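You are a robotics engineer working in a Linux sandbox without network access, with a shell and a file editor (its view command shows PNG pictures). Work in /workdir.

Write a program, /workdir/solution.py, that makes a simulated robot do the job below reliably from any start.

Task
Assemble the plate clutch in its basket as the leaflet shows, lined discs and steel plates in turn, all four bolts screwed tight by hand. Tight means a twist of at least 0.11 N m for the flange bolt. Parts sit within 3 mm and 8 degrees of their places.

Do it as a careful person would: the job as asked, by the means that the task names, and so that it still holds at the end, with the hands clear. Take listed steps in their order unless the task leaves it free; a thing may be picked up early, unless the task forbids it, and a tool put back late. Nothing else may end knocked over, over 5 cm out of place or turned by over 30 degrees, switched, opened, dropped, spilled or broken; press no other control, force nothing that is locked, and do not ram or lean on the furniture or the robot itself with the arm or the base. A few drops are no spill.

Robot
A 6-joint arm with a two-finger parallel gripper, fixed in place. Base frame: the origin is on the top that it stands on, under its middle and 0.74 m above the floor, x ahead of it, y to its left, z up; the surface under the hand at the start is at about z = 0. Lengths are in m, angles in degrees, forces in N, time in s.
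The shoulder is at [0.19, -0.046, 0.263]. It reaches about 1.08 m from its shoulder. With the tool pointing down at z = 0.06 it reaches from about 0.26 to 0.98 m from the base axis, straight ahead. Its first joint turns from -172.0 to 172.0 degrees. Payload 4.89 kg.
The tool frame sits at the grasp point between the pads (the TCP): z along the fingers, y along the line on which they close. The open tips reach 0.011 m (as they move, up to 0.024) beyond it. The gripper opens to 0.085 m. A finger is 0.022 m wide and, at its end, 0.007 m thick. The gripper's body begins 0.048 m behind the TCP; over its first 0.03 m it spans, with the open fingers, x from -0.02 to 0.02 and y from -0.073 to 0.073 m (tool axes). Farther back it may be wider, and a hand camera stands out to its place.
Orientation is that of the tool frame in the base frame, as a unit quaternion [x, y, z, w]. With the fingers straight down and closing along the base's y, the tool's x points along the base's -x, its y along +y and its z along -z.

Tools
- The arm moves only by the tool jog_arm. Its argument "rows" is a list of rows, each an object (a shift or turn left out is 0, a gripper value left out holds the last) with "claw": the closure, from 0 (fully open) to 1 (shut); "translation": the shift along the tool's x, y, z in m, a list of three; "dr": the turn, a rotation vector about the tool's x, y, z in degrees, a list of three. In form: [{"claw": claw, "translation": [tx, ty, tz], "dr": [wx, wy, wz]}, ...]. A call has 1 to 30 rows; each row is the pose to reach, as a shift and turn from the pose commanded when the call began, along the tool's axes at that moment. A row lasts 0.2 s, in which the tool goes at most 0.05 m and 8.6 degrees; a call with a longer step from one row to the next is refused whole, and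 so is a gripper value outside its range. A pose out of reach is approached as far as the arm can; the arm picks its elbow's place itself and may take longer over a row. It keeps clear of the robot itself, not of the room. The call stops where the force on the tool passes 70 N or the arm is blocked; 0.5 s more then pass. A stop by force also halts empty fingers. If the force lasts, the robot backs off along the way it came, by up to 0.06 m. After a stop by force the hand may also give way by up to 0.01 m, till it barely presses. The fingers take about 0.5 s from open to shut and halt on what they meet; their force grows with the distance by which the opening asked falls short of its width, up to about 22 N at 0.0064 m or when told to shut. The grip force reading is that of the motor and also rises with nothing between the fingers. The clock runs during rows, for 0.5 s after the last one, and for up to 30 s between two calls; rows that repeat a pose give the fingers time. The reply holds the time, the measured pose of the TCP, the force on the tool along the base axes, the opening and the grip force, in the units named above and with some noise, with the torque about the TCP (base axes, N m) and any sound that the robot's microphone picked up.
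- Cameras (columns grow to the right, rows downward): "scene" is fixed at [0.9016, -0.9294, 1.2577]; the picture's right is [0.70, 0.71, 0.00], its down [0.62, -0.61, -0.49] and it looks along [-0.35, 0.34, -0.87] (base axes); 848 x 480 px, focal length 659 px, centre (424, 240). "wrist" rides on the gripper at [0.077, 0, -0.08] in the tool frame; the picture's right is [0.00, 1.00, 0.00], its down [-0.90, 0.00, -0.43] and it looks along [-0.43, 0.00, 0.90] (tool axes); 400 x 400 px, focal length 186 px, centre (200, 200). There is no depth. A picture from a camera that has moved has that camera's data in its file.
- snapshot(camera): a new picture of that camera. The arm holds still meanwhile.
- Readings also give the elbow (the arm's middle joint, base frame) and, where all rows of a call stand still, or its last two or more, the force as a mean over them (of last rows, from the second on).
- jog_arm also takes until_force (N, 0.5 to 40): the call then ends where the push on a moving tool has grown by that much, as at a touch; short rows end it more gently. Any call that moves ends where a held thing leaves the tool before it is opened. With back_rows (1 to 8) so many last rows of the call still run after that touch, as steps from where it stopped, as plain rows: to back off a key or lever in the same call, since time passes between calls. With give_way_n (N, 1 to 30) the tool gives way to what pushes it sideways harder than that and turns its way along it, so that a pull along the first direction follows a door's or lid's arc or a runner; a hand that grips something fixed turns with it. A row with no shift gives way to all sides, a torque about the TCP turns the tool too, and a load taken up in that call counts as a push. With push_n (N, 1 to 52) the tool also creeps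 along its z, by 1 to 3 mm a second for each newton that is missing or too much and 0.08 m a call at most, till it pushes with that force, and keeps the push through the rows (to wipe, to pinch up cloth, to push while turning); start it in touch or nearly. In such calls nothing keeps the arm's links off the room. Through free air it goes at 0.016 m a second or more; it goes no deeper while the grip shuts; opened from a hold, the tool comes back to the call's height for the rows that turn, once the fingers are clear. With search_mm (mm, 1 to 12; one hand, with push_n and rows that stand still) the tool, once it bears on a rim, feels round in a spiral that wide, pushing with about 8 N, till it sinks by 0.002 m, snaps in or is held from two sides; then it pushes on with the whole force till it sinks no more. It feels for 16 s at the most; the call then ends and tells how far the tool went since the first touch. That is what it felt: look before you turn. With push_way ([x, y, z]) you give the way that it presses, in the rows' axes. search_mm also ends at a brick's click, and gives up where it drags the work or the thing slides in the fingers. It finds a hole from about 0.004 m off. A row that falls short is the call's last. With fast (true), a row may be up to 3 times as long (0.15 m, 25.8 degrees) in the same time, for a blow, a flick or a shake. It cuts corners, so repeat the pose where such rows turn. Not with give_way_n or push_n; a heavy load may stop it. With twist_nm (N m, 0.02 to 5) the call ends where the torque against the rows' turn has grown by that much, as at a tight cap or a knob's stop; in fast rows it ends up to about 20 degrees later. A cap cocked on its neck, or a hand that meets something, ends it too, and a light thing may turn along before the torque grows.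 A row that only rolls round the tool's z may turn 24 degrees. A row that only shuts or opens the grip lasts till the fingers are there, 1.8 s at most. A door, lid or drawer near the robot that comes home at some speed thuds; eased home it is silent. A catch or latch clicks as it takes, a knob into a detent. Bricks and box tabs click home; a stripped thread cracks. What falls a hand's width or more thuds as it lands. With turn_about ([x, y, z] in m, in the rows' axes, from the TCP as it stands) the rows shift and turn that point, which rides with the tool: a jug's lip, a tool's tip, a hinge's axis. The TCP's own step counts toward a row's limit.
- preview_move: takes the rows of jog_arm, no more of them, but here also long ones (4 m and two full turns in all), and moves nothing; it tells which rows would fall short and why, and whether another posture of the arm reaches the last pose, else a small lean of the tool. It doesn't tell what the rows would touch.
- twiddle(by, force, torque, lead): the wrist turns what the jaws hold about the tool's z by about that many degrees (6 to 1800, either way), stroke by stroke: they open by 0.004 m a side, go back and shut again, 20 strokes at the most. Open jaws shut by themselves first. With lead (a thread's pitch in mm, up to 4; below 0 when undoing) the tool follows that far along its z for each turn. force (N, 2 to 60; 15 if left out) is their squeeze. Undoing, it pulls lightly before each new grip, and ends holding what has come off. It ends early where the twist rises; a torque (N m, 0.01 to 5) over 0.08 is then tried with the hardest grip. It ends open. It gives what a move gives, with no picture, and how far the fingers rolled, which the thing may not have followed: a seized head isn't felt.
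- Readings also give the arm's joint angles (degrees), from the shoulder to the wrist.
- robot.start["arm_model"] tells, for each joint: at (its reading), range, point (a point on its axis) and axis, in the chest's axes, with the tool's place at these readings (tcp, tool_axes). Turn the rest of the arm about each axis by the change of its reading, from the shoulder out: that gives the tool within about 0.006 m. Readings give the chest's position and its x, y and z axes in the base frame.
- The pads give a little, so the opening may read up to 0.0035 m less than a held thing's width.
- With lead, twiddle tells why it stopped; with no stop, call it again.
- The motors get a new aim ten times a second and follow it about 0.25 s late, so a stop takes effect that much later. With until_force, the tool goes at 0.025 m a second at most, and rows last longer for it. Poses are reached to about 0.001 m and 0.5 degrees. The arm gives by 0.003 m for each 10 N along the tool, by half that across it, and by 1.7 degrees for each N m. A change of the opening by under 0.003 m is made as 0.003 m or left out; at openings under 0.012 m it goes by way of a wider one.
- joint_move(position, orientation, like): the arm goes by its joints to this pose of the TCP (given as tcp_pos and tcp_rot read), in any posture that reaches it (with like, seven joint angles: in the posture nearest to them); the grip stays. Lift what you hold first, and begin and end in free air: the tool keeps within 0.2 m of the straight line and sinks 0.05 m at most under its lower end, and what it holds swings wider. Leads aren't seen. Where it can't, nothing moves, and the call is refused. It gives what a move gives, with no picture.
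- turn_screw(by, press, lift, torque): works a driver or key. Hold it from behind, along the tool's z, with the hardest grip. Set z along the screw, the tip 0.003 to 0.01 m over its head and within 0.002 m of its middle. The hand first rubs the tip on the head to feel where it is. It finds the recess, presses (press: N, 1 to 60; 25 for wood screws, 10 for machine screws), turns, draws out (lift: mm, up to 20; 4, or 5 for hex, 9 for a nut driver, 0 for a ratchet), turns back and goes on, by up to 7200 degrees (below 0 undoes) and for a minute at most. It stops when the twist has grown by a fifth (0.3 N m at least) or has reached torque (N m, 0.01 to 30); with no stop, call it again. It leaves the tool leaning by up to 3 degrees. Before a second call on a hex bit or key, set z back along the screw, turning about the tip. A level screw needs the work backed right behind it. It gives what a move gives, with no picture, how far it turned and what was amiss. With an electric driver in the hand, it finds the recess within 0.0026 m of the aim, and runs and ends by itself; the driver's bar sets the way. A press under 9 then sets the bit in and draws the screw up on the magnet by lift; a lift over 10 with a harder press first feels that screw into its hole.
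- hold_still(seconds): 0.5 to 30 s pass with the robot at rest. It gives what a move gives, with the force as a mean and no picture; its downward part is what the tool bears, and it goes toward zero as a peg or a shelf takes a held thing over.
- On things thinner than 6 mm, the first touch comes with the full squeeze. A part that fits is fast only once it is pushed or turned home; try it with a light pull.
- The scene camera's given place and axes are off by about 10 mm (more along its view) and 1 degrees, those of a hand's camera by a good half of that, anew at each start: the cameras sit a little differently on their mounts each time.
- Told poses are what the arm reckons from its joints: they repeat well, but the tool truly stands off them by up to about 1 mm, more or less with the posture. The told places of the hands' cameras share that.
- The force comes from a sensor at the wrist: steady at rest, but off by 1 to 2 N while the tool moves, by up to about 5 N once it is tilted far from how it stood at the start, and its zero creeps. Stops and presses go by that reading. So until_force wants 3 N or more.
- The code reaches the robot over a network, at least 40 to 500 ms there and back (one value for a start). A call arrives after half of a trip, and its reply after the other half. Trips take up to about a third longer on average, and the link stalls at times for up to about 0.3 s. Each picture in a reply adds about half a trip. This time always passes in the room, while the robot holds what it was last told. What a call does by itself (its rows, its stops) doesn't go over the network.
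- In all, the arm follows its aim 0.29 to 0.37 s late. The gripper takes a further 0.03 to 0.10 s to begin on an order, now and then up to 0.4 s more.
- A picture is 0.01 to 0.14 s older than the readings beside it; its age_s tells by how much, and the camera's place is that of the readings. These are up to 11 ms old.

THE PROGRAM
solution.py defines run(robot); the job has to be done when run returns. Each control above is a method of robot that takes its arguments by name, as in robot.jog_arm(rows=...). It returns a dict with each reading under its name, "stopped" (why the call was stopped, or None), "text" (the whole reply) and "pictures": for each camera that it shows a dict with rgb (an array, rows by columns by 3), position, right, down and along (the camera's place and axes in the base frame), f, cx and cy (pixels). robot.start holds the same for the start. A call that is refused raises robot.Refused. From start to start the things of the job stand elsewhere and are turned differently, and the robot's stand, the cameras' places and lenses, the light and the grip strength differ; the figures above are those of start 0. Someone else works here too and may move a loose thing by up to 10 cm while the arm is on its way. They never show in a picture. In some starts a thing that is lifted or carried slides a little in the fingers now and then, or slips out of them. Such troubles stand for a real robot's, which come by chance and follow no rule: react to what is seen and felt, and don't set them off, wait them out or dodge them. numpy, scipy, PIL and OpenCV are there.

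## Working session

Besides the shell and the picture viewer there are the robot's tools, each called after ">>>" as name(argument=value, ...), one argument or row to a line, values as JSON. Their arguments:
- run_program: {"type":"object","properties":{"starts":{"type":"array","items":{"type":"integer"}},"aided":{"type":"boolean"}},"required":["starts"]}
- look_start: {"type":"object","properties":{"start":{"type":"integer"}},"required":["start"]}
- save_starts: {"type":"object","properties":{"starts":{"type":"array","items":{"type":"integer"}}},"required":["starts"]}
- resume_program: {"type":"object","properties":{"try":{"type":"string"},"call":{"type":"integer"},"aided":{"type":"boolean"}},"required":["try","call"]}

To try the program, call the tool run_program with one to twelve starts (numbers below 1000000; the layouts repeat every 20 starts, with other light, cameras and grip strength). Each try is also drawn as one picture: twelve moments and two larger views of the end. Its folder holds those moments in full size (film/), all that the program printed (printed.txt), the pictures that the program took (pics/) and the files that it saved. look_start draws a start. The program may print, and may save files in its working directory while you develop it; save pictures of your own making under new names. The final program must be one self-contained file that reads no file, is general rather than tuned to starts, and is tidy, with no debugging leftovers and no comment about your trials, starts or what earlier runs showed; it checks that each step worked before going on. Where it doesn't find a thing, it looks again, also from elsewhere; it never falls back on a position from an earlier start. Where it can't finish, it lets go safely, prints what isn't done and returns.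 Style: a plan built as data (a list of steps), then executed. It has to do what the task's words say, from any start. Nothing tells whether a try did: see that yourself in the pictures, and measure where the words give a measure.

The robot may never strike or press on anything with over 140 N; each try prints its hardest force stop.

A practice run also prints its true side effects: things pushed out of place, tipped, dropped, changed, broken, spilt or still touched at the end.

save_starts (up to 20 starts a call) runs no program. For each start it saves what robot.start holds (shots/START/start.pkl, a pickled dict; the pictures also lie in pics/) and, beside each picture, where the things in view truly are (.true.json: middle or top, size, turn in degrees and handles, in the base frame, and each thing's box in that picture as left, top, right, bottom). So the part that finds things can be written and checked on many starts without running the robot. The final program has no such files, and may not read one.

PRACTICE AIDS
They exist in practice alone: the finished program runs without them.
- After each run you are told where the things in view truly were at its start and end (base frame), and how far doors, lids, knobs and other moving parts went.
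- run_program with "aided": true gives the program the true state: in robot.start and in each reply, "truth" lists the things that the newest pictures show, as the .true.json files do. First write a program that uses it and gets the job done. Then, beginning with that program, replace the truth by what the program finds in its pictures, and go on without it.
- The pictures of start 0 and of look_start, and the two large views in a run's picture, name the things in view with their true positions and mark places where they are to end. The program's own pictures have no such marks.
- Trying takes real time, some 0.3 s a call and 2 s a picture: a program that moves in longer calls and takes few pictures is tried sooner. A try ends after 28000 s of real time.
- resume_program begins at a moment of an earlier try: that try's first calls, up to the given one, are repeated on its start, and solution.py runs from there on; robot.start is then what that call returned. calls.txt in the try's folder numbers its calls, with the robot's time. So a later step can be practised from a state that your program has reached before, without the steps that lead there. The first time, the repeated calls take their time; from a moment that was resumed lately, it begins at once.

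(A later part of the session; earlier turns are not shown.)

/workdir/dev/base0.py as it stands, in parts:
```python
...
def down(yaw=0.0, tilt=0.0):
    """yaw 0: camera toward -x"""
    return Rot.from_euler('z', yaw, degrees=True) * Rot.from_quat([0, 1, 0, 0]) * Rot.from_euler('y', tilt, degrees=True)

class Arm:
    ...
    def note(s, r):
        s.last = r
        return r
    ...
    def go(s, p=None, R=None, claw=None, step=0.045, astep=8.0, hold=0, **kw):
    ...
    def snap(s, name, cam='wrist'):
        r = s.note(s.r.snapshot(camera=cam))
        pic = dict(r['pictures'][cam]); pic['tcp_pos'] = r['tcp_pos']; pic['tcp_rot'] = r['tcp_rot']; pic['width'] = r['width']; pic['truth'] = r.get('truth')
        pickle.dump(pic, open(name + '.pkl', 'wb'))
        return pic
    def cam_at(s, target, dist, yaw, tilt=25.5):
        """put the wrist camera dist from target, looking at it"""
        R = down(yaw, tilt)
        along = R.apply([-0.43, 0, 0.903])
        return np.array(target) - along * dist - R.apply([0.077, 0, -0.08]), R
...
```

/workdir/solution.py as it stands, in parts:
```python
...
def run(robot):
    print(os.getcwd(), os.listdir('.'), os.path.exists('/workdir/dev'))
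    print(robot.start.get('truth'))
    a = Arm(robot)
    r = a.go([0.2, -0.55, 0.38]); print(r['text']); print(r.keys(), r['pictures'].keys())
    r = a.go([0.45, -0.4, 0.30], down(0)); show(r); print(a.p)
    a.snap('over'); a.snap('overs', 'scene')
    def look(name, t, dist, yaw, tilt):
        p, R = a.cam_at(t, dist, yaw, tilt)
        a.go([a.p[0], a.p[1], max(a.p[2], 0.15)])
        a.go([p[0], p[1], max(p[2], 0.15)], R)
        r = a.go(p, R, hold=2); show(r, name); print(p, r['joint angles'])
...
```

>>> run_program(
  starts=[0],
  aided=true,
)

```text
start 0: the program crashed; ended at 5 s after 3 calls; force stops 0; side effects: none; picture: runs/002_start0/film.png
truly, at the start (base frame, m): centre washer middle [0.547, -0.33, 0.021], turned 90.0 degrees; splined centre middle [0.517, -0.435, 0.032], turned 90.0 degrees; lined disc middle [0.337, -0.576, 0.026], turned 90.0 degrees; toothed steel plate middle [0.337, -0.154, 0.025], turned 90.0 degrees; lined disc middle [0.337, -0.72, 0.026], turned 90.0 degrees; toothed steel plate middle [0.337, -0.01, 0.025], turned 90.0 degrees; lined disc middle [0.507, -0.576, 0.026], turned 90.0 degrees; toothed steel plate middle [0.507, -0.154, 0.025], turned 90.0 degrees; lined disc middle [0.507, -0.72, 0.026], turned 90.0 degrees; push piece middle [0.591, -0.274, 0.03], turned -41.0 degrees; spring cover middle [0.507, -0.01, 0.027], turned 90.0 degrees; blue spring middle [0.424, -0.475, 0.027], turned 90.0 degrees; blue spring middle [0.376, -0.475, 0.027], turned 90.0 degrees; blue spring middle [0.328, -0.475, 0.027], turned 90.0 degrees; blue spring middle [0.262, -0.474, 0.027], turned -6.0 degrees; flange bolt middle [0.466, -0.286, 0.022], turned -96.0 degrees
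truly, at the end (base frame, m): centre washer middle [0.547, -0.33, 0.021], turned 90.0 degrees; splined centre middle [0.517, -0.435, 0.032], turned 90.0 degrees; lined disc middle [0.337, -0.576, 0.026], turned 90.0 degrees; toothed steel plate middle [0.337, -0.154, 0.025], turned 90.0 degrees; lined disc middle [0.337, -0.72, 0.026], turned 90.0 degrees; toothed steel plate middle [0.337, -0.01, 0.025], turned 90.0 degrees; lined disc middle [0.507, -0.576, 0.026], turned 90.0 degrees; toothed steel plate middle [0.507, -0.154, 0.025], turned 90.0 degrees; lined disc middle [0.507, -0.72, 0.026], turned 90.0 degrees; push piece middle [0.591, -0.274, 0.03], turned -41.0 degrees; spring cover middle [0.507, -0.01, 0.027], turned 90.0 degrees; blue spring middle [0.424, -0.475, 0.027], turned 90.0 degrees; blue spring middle [0.376, -0.475, 0.027], turned 90.0 degrees; blue spring middle [0.328, -0.475, 0.027], turned 90.0 degrees; blue spring middle [0.262, -0.474, 0.027], turned -6.0 degrees; flange bolt middle [0.466, -0.286, 0.022], turned -96.0 degrees
: 90.0, 'tilt': 0, 'foot_top_z': [0.024, 0.027]}, {'name': 'push piece', 'centre': [0.591, -0.274, 0.03], 'size': [0.018, 0.018, 0.035], 'yaw': -41.0, 'tilt': 0, 'foot_top_z': [0.012, 0.047]}, {'name': 'spring cover', 'centre': [0.507, -0.01, 0.027], 'size': [0.12, 0.12, 0.029], 'yaw': 90.0, 'tilt': 0, 'foot_top_z': [0.012, 0.041]}, {'name': 'blue spring', 'centre': [0.424, -0.475, 0.027], 'size': [0.016, 0.016, 0.03], 'yaw': 90.0, 'tilt': 0, 'foot_top_z': [0.012, 0.042]}, {'name': 'blue spring', 'centre': [0.376, -0.475, 0.027], 'size': [0.016, 0.016, 0.03], 'yaw': 90.0, 'tilt': 0, 'foot_top_z': [0.012, 0.042]}, {'name': 'blue spring', 'centre': [0.328, -0.475, 0.027], 'size': [0.016, 0.016, 0.03], 'yaw': 90.0,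 'tilt': 0, 'foot_top_z': [0.012, 0.042]}, {'name': 'blue spring', 'centre': [0.262, -0.474, 0.027], 'size': [0.016, 0.016, 0.03], 'yaw': -6.0, 'tilt': 0, 'foot_top_z': [0.012, 0.042]}, {'name': 'flange bolt', 'centre': [0.466, -0.286, 0.022], 'size': [0.018, 0.018, 0.026], 'yaw': -96.0, 'tilt': 100, 'foot_top_z': [0.01, 0.033]}]
time: 2.5
tcp_pos: [0.1995, -0.5502, 0.3799]
tcp_rot: [0.0, 1.0, 0.0, 0.0]
ft_force: [0.4, 0.2, 0.1]
wrist_torque: [-0.02, 0.04, 0.03]
width: 0.0851
grasp_force: 0.1
joint angles: [-89.5, 8.7, 0.0, 90.3, 99.0, 90.0, -89.4]
elbow: [0.0681, -0.064, 0.6829]
joints allow a turn about the tool's z of: [260.0, -80.0]
chest position: [0.0, 0.0001, 0.263]
chest axes: [[1.0, 0.0, 0.0], [0.0, 1.0, 0.0], [0.0, 0.0, 1.0]]
dict_keys(['stopped', 'text', 'time', 'tcp_pos', 'tcp_rot', 'ft_force', 'wrist_torque', 'width', 'grasp_force', 'joint angles', 'elbow', "joints allow a turn about the tool's z of", 'chest position', 'chest axes', 'truth', 'pictures']) dict_keys([])
 t 4.5 p [0.4504, -0.4003, 0.2993] q [0.0, 1.0, -0.001, -0.002] F [0.5, 0.0, 0.3] T [-0.01, 0.03, 0.03] w 0.0851 g 0.1 stop None
[ 0.45 -0.4   0.3 ]
Traceback (most recent call last):
  File "solution.py", line 51, in run
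    a.snap('over'); a.snap('overs', 'scene')
    ~~~~~~^^^^^^^^
  File "solution.py", line 35, in snap
    pic = dict(r['pictures'][cam]); pic['tcp_pos'] = r['tcp_pos']; pic['tcp_rot'] = r['tcp_rot']; pic['width'] = r['width']; pic['truth'] = r.get('truth')
                                                     ~^^^^^^^^^^^
KeyError: 'tcp_pos'
```

```bash
cd /workdir; head -c 600 runs/002_start0/printed.txt; echo; ls runs/002_start0 runs/002_start0/*/; cat runs/002_start0/calls.txt
python3 - <<'EOF'
for f in ('dev/base0.py','solution.py'):
    s=open(f).read()
    s=s.replace("r = s.note(s.r.snapshot(camera=cam))","r = s.r.snapshot(camera=cam)")
    s=s.replace("pic['tcp_pos'] = r['tcp_pos']; pic['tcp_rot'] = r['tcp_rot']; pic['width'] = r['width'];","pic['tcp_pos'] = s.last['tcp_pos']; pic['tcp_rot'] = s.last['tcp_rot']; pic['width'] = s.last['width']; pic['text'] = r['text'];")
    s=s.replace("    print(robot.start.get('truth'))\n","")
    open(f,'w').write(s)
EOF
```

```text
/workdir/runs/002_start0 ['.link', 'solution.py', 'printed.txt', 'pics'] True
[{'name': 'centre washer', 'centre': [0.547, -0.33, 0.021], 'size': [0.038, 0.038, 0.002], 'yaw': 90.0, 'tilt': 0, 'foot_top_z': [0.02, 0.022]}, {'name': 'splined centre', 'centre': [0.517, -0.435, 0.032], 'size': [0.12, 0.12, 0.04], 'yaw': 90.0, 'tilt': 0, 'foot_top_z': [0.012, 0.052]}, {'name': 'lined disc', 'centre': [0.337, -0.576, 0.026], 'size': [0.133, 0.133, 0.003], 'yaw': 90.0, 'tilt': 0, 'foot_top_z': [0.024, 0.027]}, {'name': 'toothed steel plate', 'centre': [0.337, -0.154, 0.025], 'size': [0.12, 0.12, 0.0
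runs/002_start0:
calls.txt
film
film.png
pics
printed.txt
solution.py

runs/002_start0/film/:
00_0s.png
01_0s.png
02_0s.png
03_0s.png
04_0s.png
05_0s.png
06_5s.png
07_5s.png
08_5s.png
09_5s.png
10_5s.png
11_5s.png

runs/002_start0/pics/:
000_scene.json
000_scene.png
000_wrist.json
000_wrist.png
003_wrist.json
003_wrist.png
1 2.5 s jog_arm
2 4.5 s jog_arm
3 4.6 s snapshot
```

>>> run_program(
  starts=[0],
  aided=true,
)

```text
start 0: the program ran to its end; ended at 77 s after 74 calls; force stops 0; side effects: none; picture: runs/003_start0/film.png
truly, at the start (base frame, m): centre washer middle [0.547, -0.33, 0.021], turned 90.0 degrees; splined centre middle [0.517, -0.435, 0.032], turned 90.0 degrees; lined disc middle [0.337, -0.576, 0.026], turned 90.0 degrees; toothed steel plate middle [0.337, -0.154, 0.025], turned 90.0 degrees; lined disc middle [0.337, -0.72, 0.026], turned 90.0 degrees; toothed steel plate middle [0.337, -0.01, 0.025], turned 90.0 degrees; lined disc middle [0.507, -0.576, 0.026], turned 90.0 degrees; toothed steel plate middle [0.507, -0.154, 0.025], turned 90.0 degrees; lined disc middle [0.507, -0.72, 0.026], turned 90.0 degrees; push piece middle [0.591, -0.274, 0.03], turned -41.0 degrees; spring cover middle [0.507, -0.01, 0.027], turned 90.0 degrees; blue spring middle [0.424, -0.475, 0.027], turned 90.0 degrees; blue spring middle [0.376, -0.475, 0.027], turned 90.0 degrees; blue spring middle [0.328, -0.475, 0.027], turned 90.0 degrees; blue spring middle [0.262, -0.474, 0.027], turned -6.0 degrees; flange bolt middle [0.466, -0.286, 0.022], turned -96.0 degrees
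truly, at the end (base frame, m): centre washer middle [0.547, -0.33, 0.021], turned 90.0 degrees; splined centre middle [0.517, -0.435, 0.032], turned 90.0 degrees; lined disc middle [0.337, -0.576, 0.026], turned 90.0 degrees; toothed steel plate middle [0.337, -0.154, 0.025], turned 90.0 degrees; lined disc middle [0.337, -0.72, 0.026], turned 90.0 degrees; toothed steel plate middle [0.337, -0.01, 0.025], turned 90.0 degrees; lined disc middle [0.507, -0.576, 0.026], turned 90.0 degrees; toothed steel plate middle [0.507, -0.154, 0.025], turned 90.0 degrees; lined disc middle [0.507, -0.72, 0.026], turned 90.0 degrees; push piece middle [0.591, -0.274, 0.03], turned -41.0 degrees; spring cover middle [0.507, -0.01, 0.027], turned 90.0 degrees; blue spring middle [0.424, -0.475, 0.027], turned 90.0 degrees; blue spring middle [0.376, -0.475, 0.027], turned 90.0 degrees; blue spring middle [0.328, -0.475, 0.027], turned 90.0 degrees; blue spring middle [0.262, -0.474, 0.027], turned -6.0 degrees; flange bolt middle [0.461, -0.287, 0.022], turned -153.0 degrees
 g 0.0 stop None
[ 0.547   -0.2832   0.06642] [-43.9, 31.0, 0.0, 113.4, 144.6, 90.1, -134.0]
plate0 t 43.2 p [0.5077, -0.1195, 0.0697] q [-0.689, 0.691, -0.156, -0.156] F [1.1, 0.2, 1.5] T [0.07, 0.11, -0.07] w 0.0851 g 0.0 stop None
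[ 0.507      -0.11884584  0.07066697] [-19.4, 27.2, 0.0, 132.8, 169.0, 114.0, -111.1]
plate1 t 47.4 p [0.5074, -0.1376, 0.0718] q [0.707, -0.707, 0.0, 0.0] F [0.4, 0.3, 0.3] T [-0.04, 0.05, 0.02] w 0.0851 g 0.0 stop None
[ 0.507   -0.1372   0.07242] [-33.8, 22.0, 0.0, 129.1, 151.1, 90.0, -123.7]
cover0 t 51.4 p [0.5077, 0.024, 0.0746] q [-0.689, 0.69, -0.156, -0.156] F [1.2, 0.3, 1.7] T [0.06, 0.11, -0.05] w 0.0851 g 0.2 stop None
[0.507      0.02515416 0.07466697] [-0.7, 25.1, 0.0, 130.0, 155.5, 115.5, -90.7]
cover1 t 55.3 p [0.5074, 0.0025, 0.0849] q [-0.707, 0.707, -0.001, -0.001] F [0.5, 0.2, 0.4] T [0.0, 0.07, 0.04] w 0.0851 g 0.0 stop None
[0.507   0.0025  0.08545] [-17.0, 18.1, 0.0, 132.1, 150.3, 90.2, -107.0]
bolt0 t 59.7 p [0.4404, -0.2356, 0.0645] q [-0.69, 0.69, -0.155, -0.157] F [1.1, 0.2, 1.0] T [0.03, 0.13, -0.06] w 0.0851 g 0.0 stop None
[ 0.44       -0.23484584  0.06466697] [-38.5, 28.2, 0.0, 139.5, 184.2, 109.7, -131.3]
bolt1 t 63.8 p [0.4402, -0.258, 0.0747] q [0.707, -0.707, 0.001, 0.002] F [0.0, 0.3, -0.1] T [-0.03, 0.0, 0.03] w 0.0851 g 0.0 stop None
[ 0.44    -0.2575   0.07545] [-51.0, 20.8, 0.0, 130.4, 151.3, 90.2, -141.0]
leaf t 68.0 p [0.4353, -0.389, 0.2497] q [0.845, -0.534, -0.012, 0.0] F [0.3, 0.2, -0.1] T [0.01, 0.03, 0.03] w 0.0851 g 0.1 stop None
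[-60.1, 11.5, 0.0, 106.8, 117.0, 90.6, -175.5]
leaf t 69.7 p [0.4692, -0.4465, 0.1769] q [0.845, -0.534, -0.013, -0.001] F [0.7, 0.5, 0.4] T [-0.08, 0.1, 0.02] w 0.0851 g 0.0 stop None
[-60.0, 24.8, 0.0, 100.8, 124.2, 90.6, -175.5]
leaf t 71.7 p [0.5172, -0.3323, 0.2431] q [0.845, -0.534, -0.012, 0.0] F [0.4, 0.3, -0.4] T [-0.06, 0.02, 0.03] w 0.0851 g 0.1 stop None
[-49.6, 15.0, 0.0, 103.3, 117.0, 90.3, -165.0]
leaf t 73.4 p [0.5513, -0.3897, 0.1703] q [0.845, -0.534, -0.013, -0.001] F [0.2, 0.8, -0.2] T [-0.12, 0.02, 0.02] w 0.0851 g 0.0 stop None
[-50.6, 27.7, 0.0, 97.3, 123.6, 90.3, -166.0]
leaf t 75.3 p [0.599, -0.2756, 0.237] q [0.845, -0.534, -0.012, 0.0] F [0.1, 0.6, -0.4] T [-0.08, 0.0, 0.02] w 0.0851 g 0.0 stop None
[-39.8, 20.4, 0.0, 96.9, 115.9, 90.1, -155.3]
leaf t 77.0 p [0.6325, -0.3333, 0.1642] q [0.845, -0.534, -0.013, -0.001] F [0.5, 0.3, 0.0] T [-0.07, 0.05, 0.03] w 0.0851 g 0.0 stop None
[-41.8, 32.2, 0.0, 90.9, 121.6, 90.1, -157.2]
```

```bash
cd /workdir; cat > dev/mont.py <<'EOF'
import sys,pickle,cv2,numpy as np
def load(f):
    if f.endswith('.png'): return cv2.imread(f)
    return pickle.load(open(f,'rb'))['rgb'][:,:,::-1].copy()
def mont(ims,cols,out,scale=1,names=None):
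    ims=[cv2.resize(i,None,fx=scale,fy=scale,interpolation=cv2.INTER_CUBIC) if scale!=1 else i.copy() for i in ims]
    if names:
        for i,n in zip(ims,names): cv2.putText(i,n,(5,16),0,0.5,(0,255,255),1)
    h=max(i.shape[0] for i in ims); w=max(i.shape[1] for i in ims)
    ims=[np.pad(i,((0,h-i.shape[0]),(0,w-i.shape[1]),(0,0))) for i in ims]
    while len(ims)%cols: ims.append(ims[0]*0)
    cv2.imwrite(out,np.vstack([np.hstack(ims[j:j+cols]) for j in range(0,len(ims),cols)]))
if __name__=='__main__':
    out,cols,scale=sys.argv[1],int(sys.argv[2]),float(sys.argv[3])
    mont([load(f) for f in sys.argv[4:]],cols,out,scale,[f.split('/')[-1] for f in sys.argv[4:]])
EOF
R=runs/003_start0; python3 dev/mont.py v/a.png 2 2.2 $R/basket0.pkl $R/basket1.pkl $R/hub0.pkl $R/hub1.pkl;  python3 dev/mont.py v/b.png 2 2.2 $R/washer0.pkl $R/washer1.pkl $R/bolt0.pkl $R/bolt1.pkl; python3 dev/mont.py v/c.png 2 2.2 $R/disc0.pkl $R/plate0.pkl $R/cover0.pkl $R/cover1.pkl; grep -A12 -m1 "time:" $R/printed.txt | head -5; python3 -c "
import pickle;print(pickle.load(open('$R/hub0.pkl','rb'))['text'])"
```

```text
time: 2.5
tcp_pos: [0.1999, -0.5506, 0.3801]
tcp_rot: [0.0, 1.0, 0.0, 0.0]
ft_force: [0.1, 0.1, 0.1]
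wrist_torque: [-0.02, 0.01, 0.03]
taken
```

View /workdir/v/a.png

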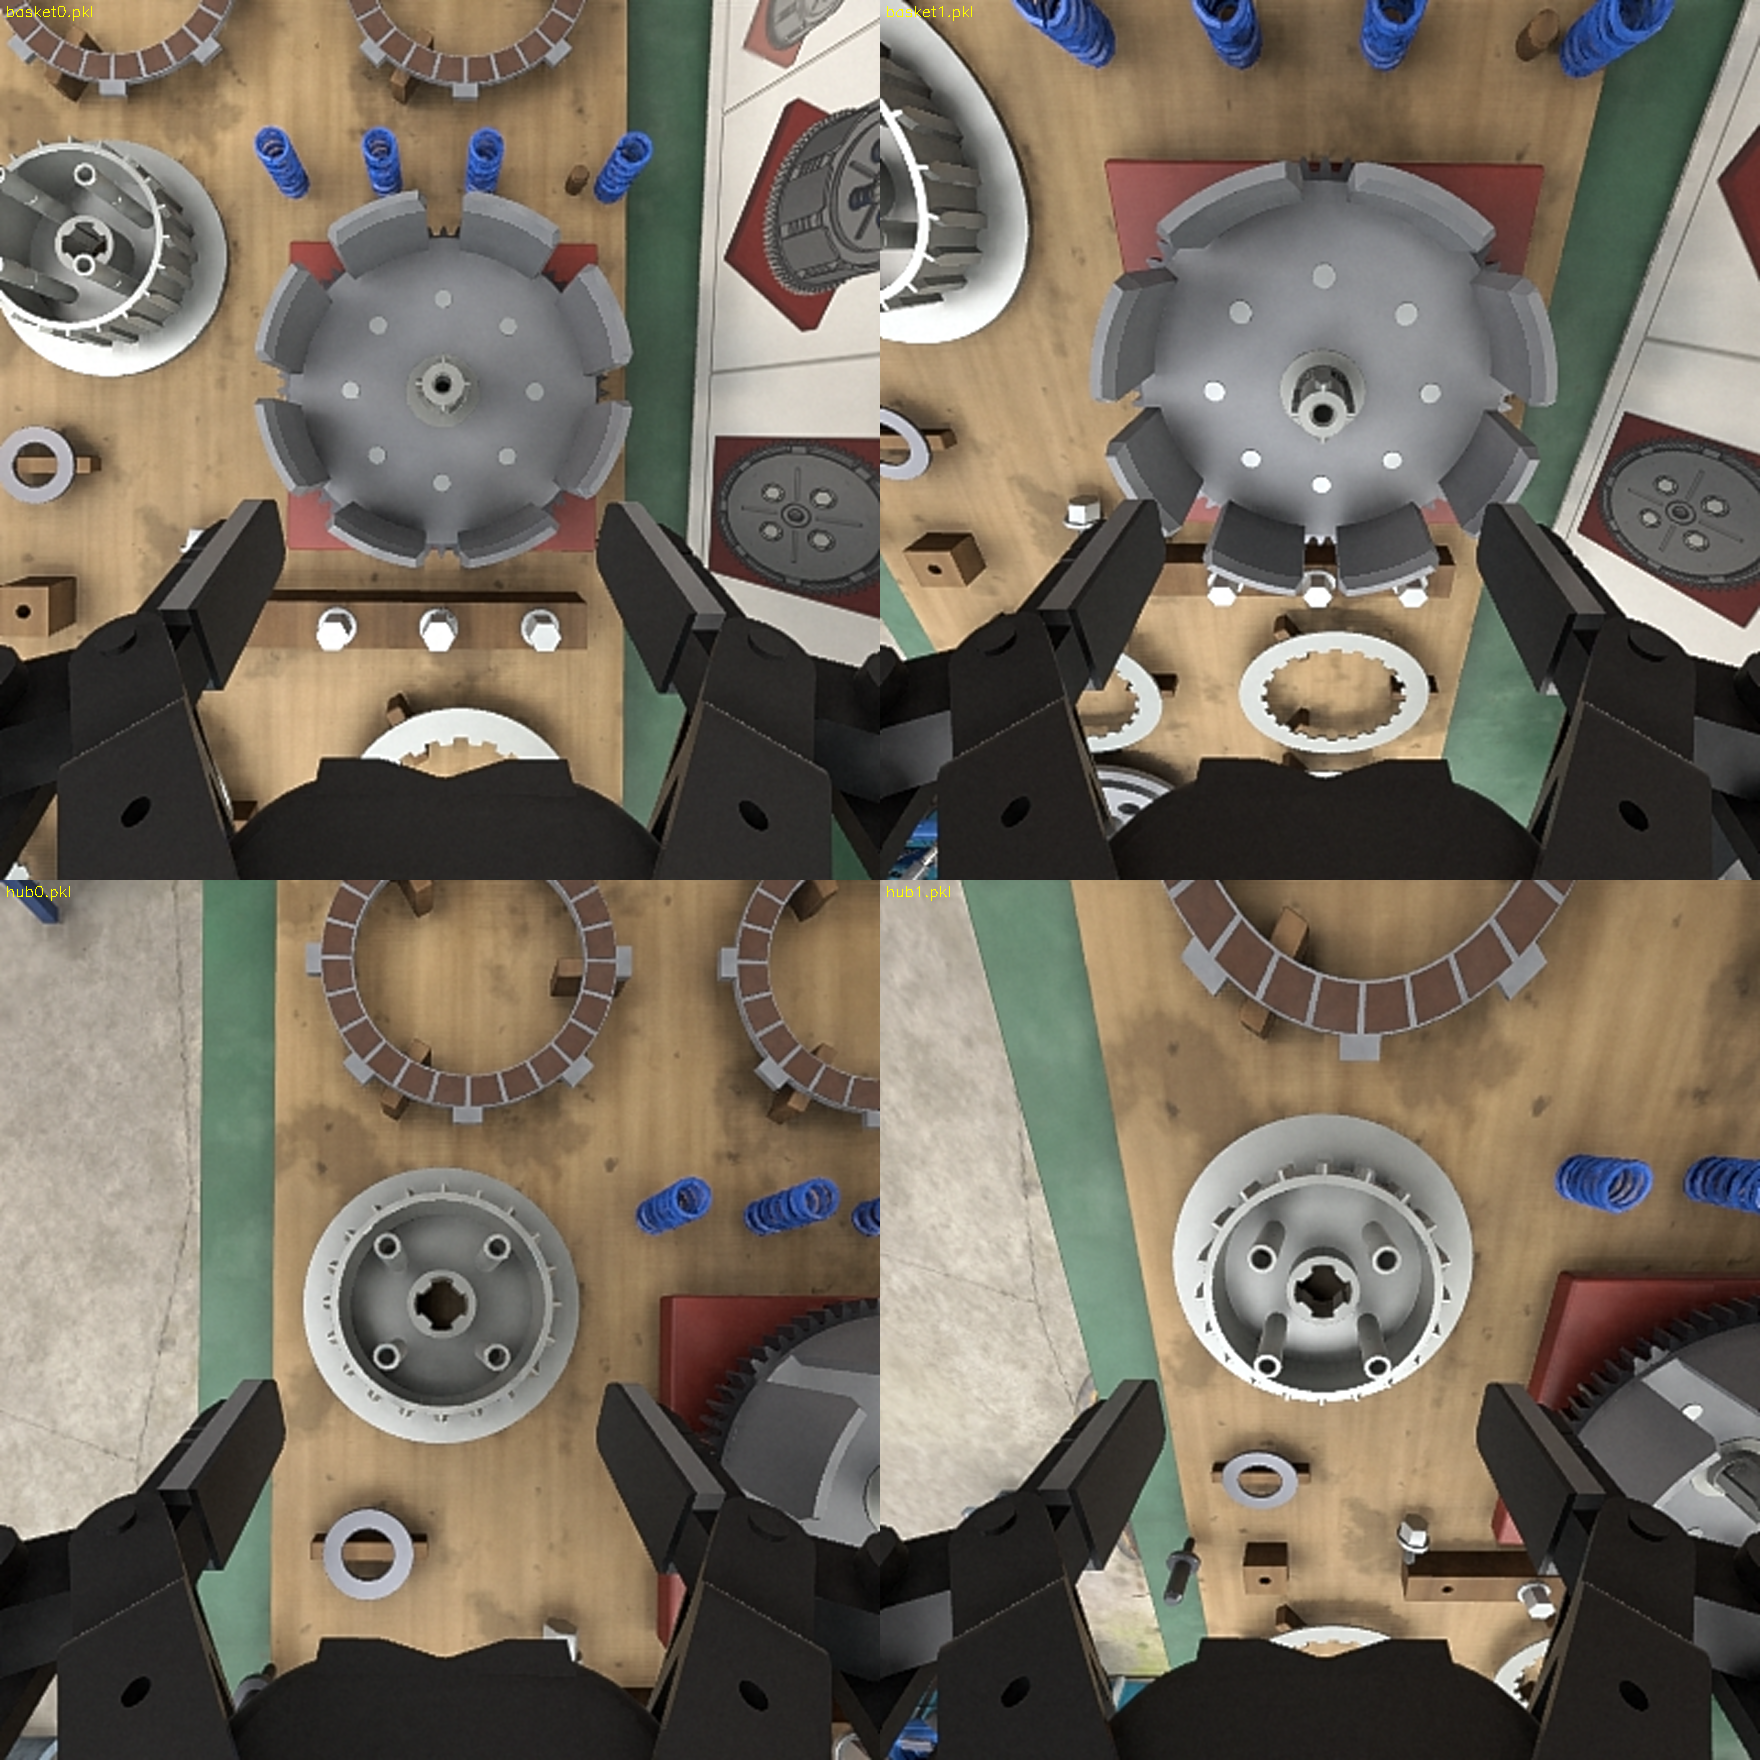

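View /workdir/v/b.png

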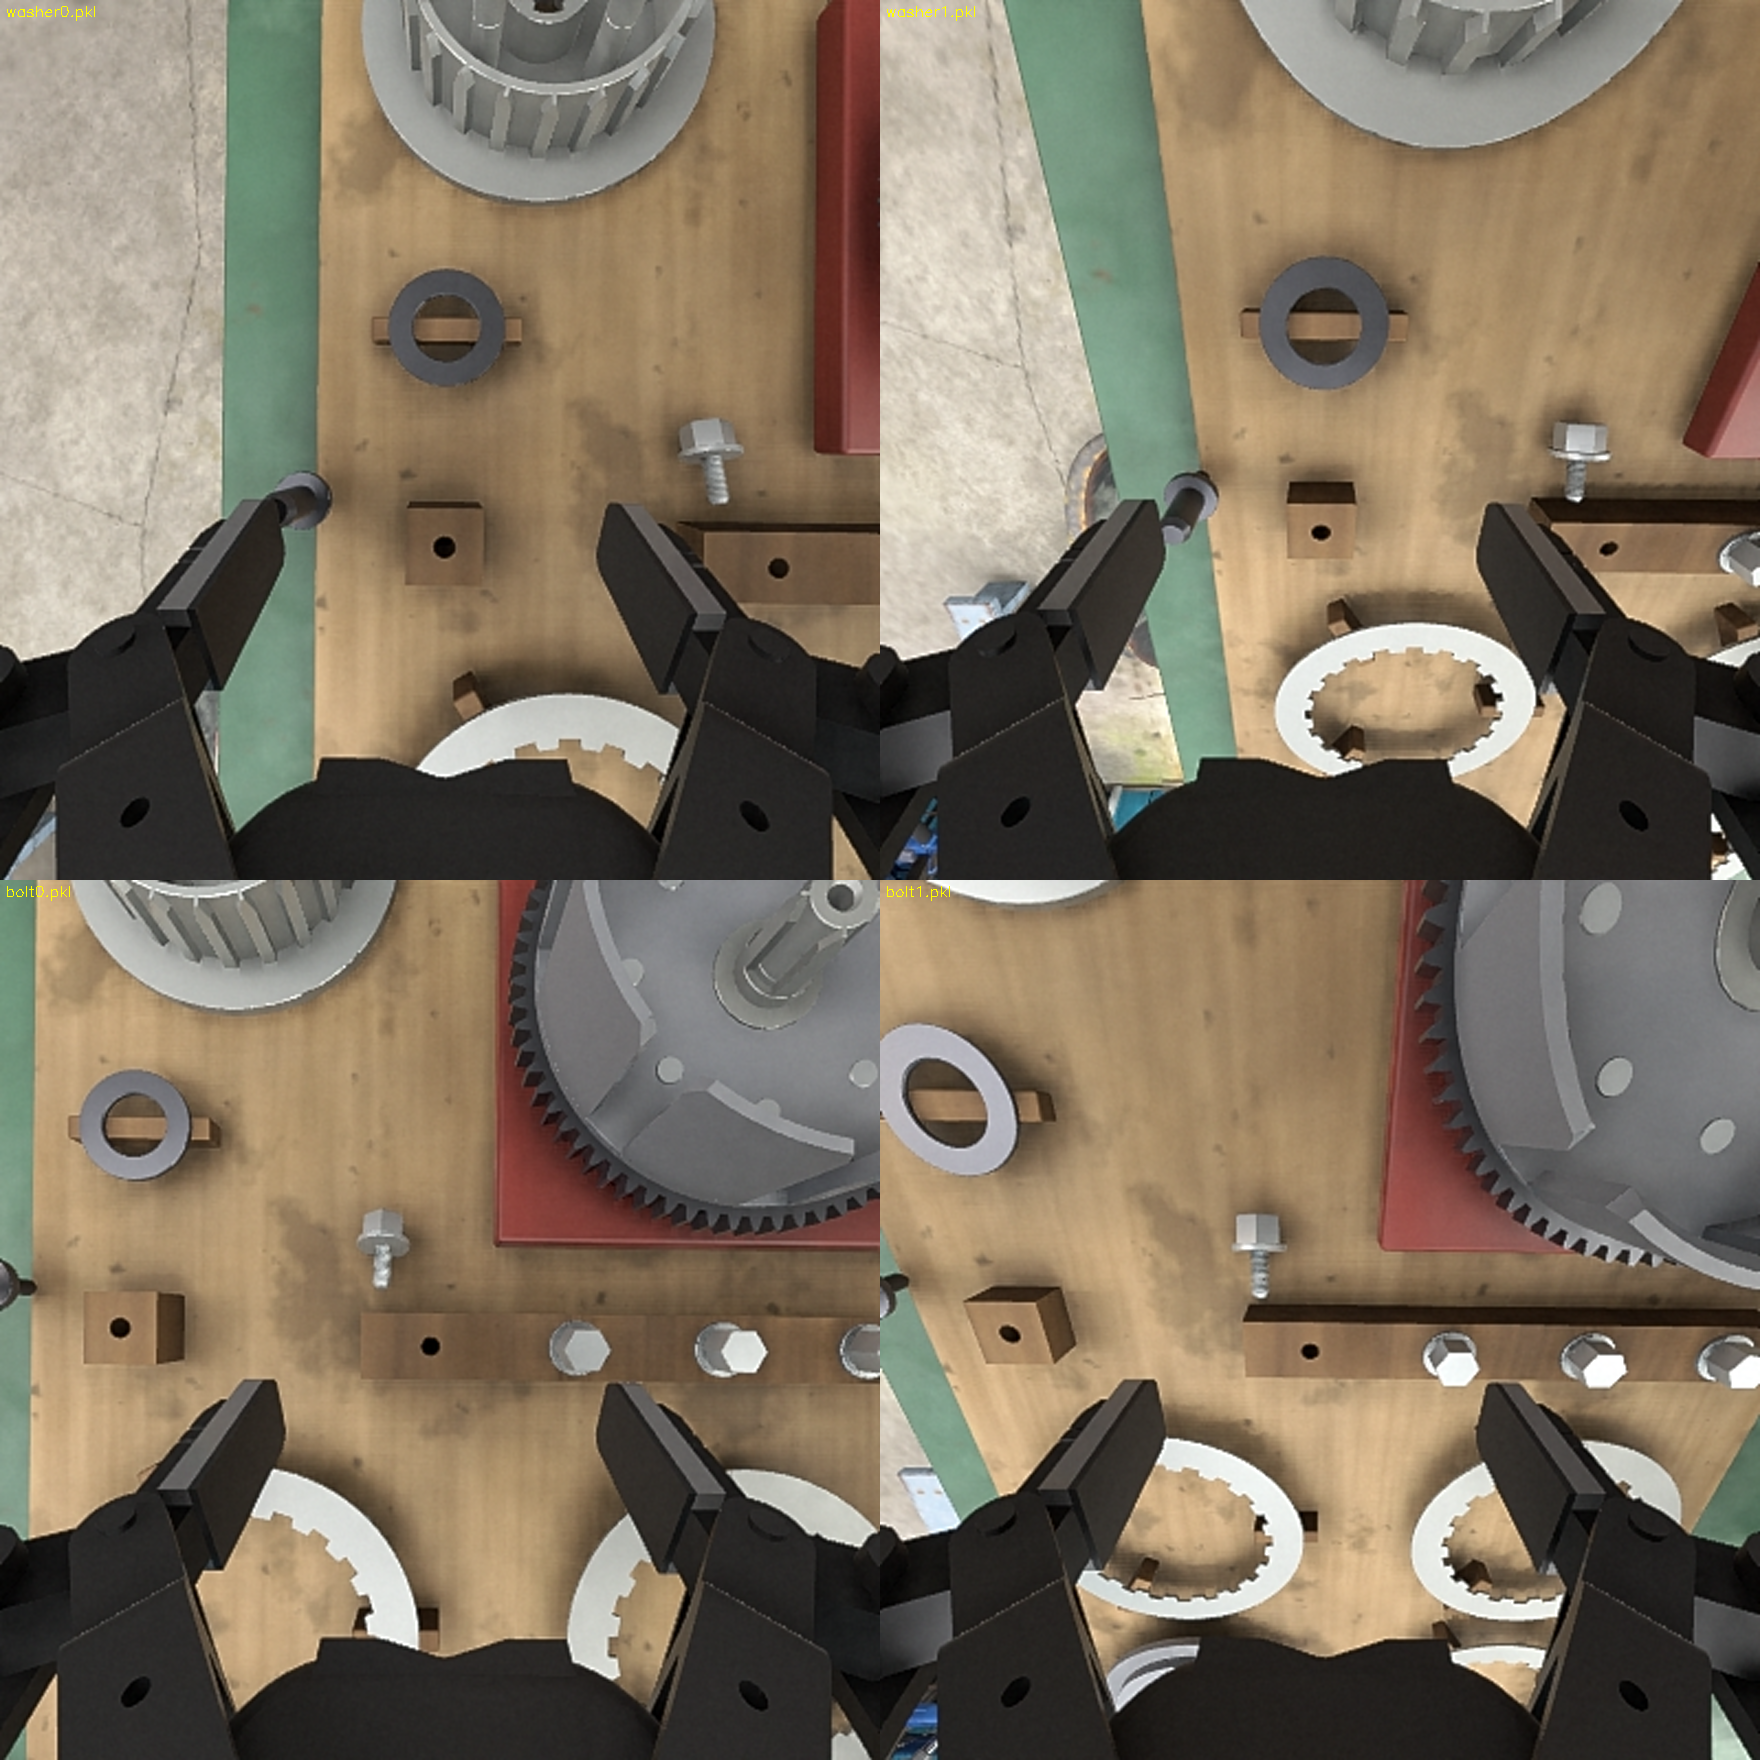

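View /workdir/v/c.png

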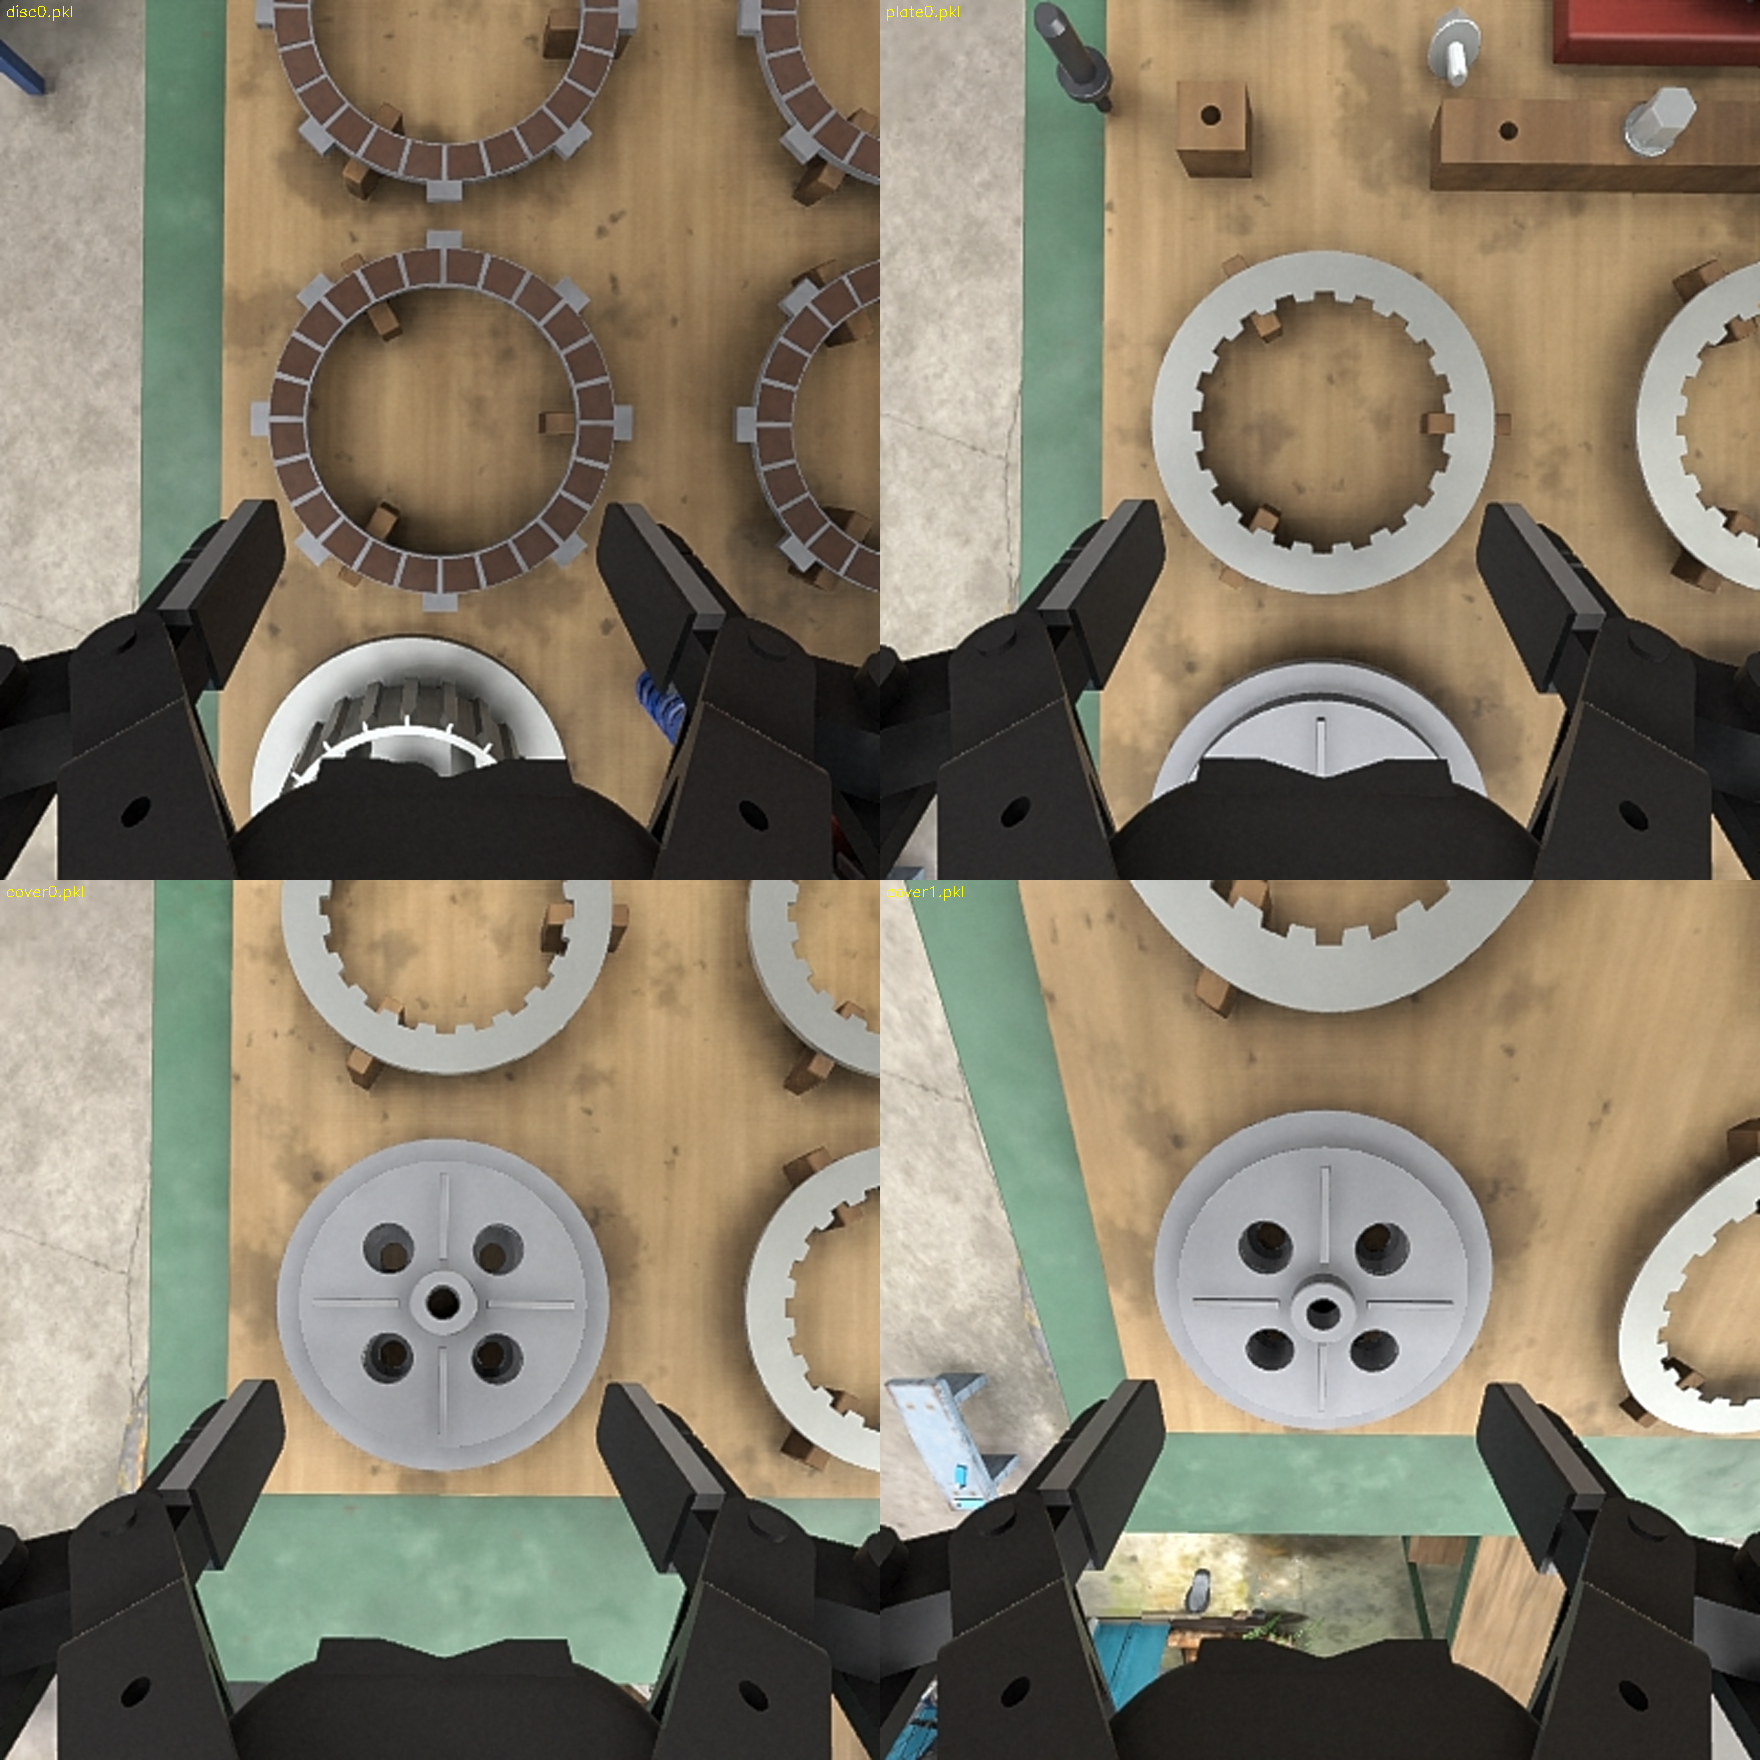

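```bash
cd /workdir; R=runs/003_start0; python3 dev/mont.py v/a.png 3 1.5 $R/leaf*.pkl
```

```text
(no output)
```

View /workdir/v/a.png

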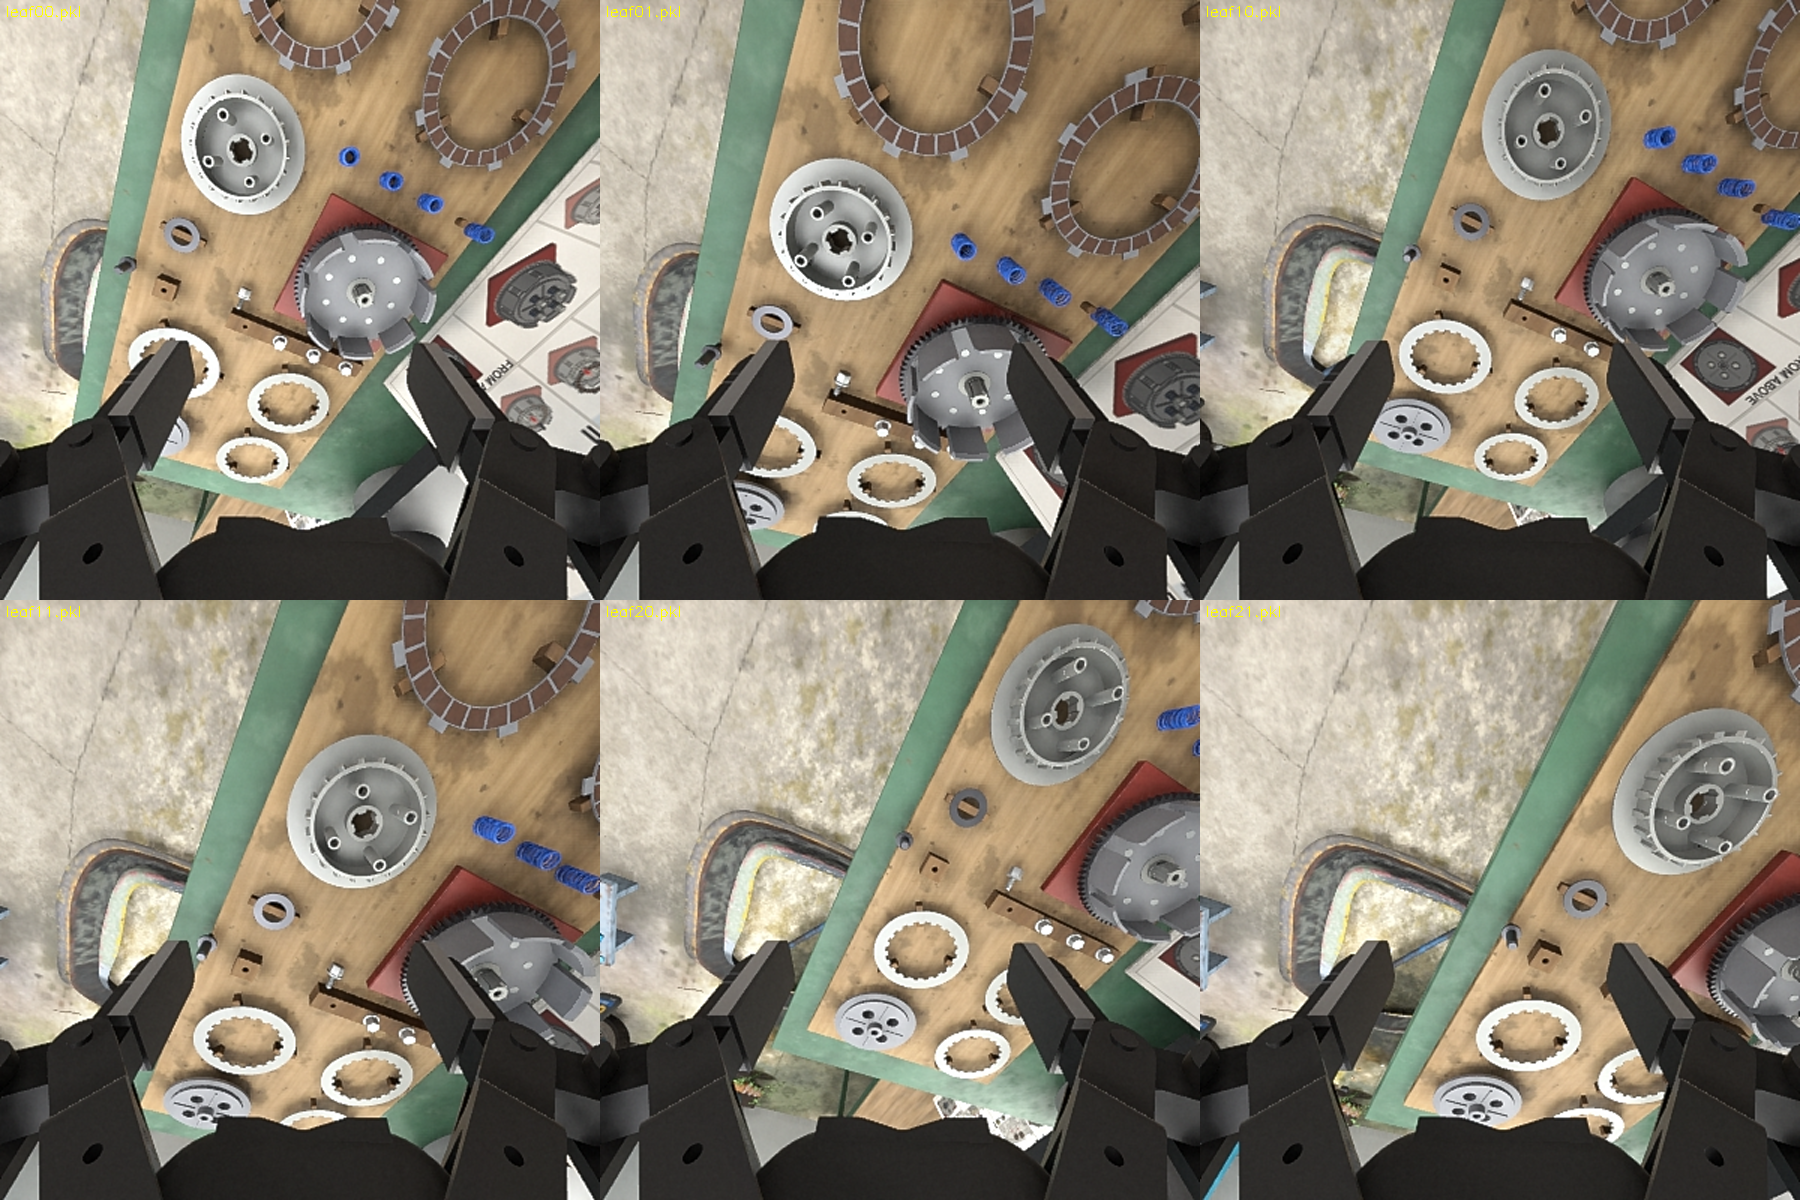

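```bash
cd /workdir; cat dev/base0.py > solution.py; cat >> solution.py <<'EOF'
def run(robot):
    a = Arm(robot)
    log = open('log.txt', 'w')
    r = a.go([0.2, -0.55, 0.38])
    r = a.go([0.42, -0.4, 0.32], down(-90))
    r = a.go([0.42, -0.4, 0.32], down(-179))
    def look(name, t, dist, yaw, tilt, zs=0.2):
        p, R = a.cam_at(t, dist, yaw, tilt)
        if zs:
            a.go([a.p[0], a.p[1], max(a.p[2], zs)])
            a.go([p[0], p[1], max(p[2], zs)], R)
        r = a.go(p, R, hold=2); print(name, p, r['tcp_pos'], r['joint angles'], r['stopped'], file=log)
        a.snap(name)
    for k, y in enumerate((-0.54, -0.42, -0.30)):
        for j, (x, z) in enumerate(((0.11, 0.19), (0.17, 0.085))):
            look(f'leaf{k}{j}', [x, y, z], 0.17, -179, -30, 0)
    a.go([0.45, -0.4, 0.25], down(-179))
    look('bask_s', [0.347, -0.35, 0.045], 0.19, -179, -25, 0.2)
    look('hub_s', [0.517, -0.435, 0.03], 0.17, -179, -35, 0.2)
    look('push_s', [0.591, -0.274, 0.03], 0.14, -179, -35, 0.2)
    look('cover_s', [0.507, -0.01, 0.025], 0.17, -160, -35, 0.2)
    a.go([0.45, -0.3, 0.25], down(-90))
    look('bask_t', [0.347, -0.35, 0.06], 0.15, -90, 25.5, 0.2)
    look('bask_u', [0.347, -0.35, 0.06], 0.15, -179, 25.5, 0.2)
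    look('bask_v', [0.347, -0.35, 0.06], 0.15, -135, 0, 0.2)
    look('hub_t', [0.517, -0.435, 0.05], 0.14, -90, 25.5, 0.2)
    look('hub_u', [0.517, -0.435, 0.05], 0.14, -179, 25.5, 0.2)
    look('hub_v', [0.517, -0.435, 0.05], 0.14, -179, 0, 0.2)
    a.go([0.45, -0.3, 0.25], down(-90))
    for c in (0, 0.25, 0.5, 0.75, 1.0):
        r = a.go(claw=c, hold=4); print(c, r['width'], r['grasp_force'], file=log); a.snap(f'claw{c}')
    log.close()
EOF
```

```text
(no output)
```

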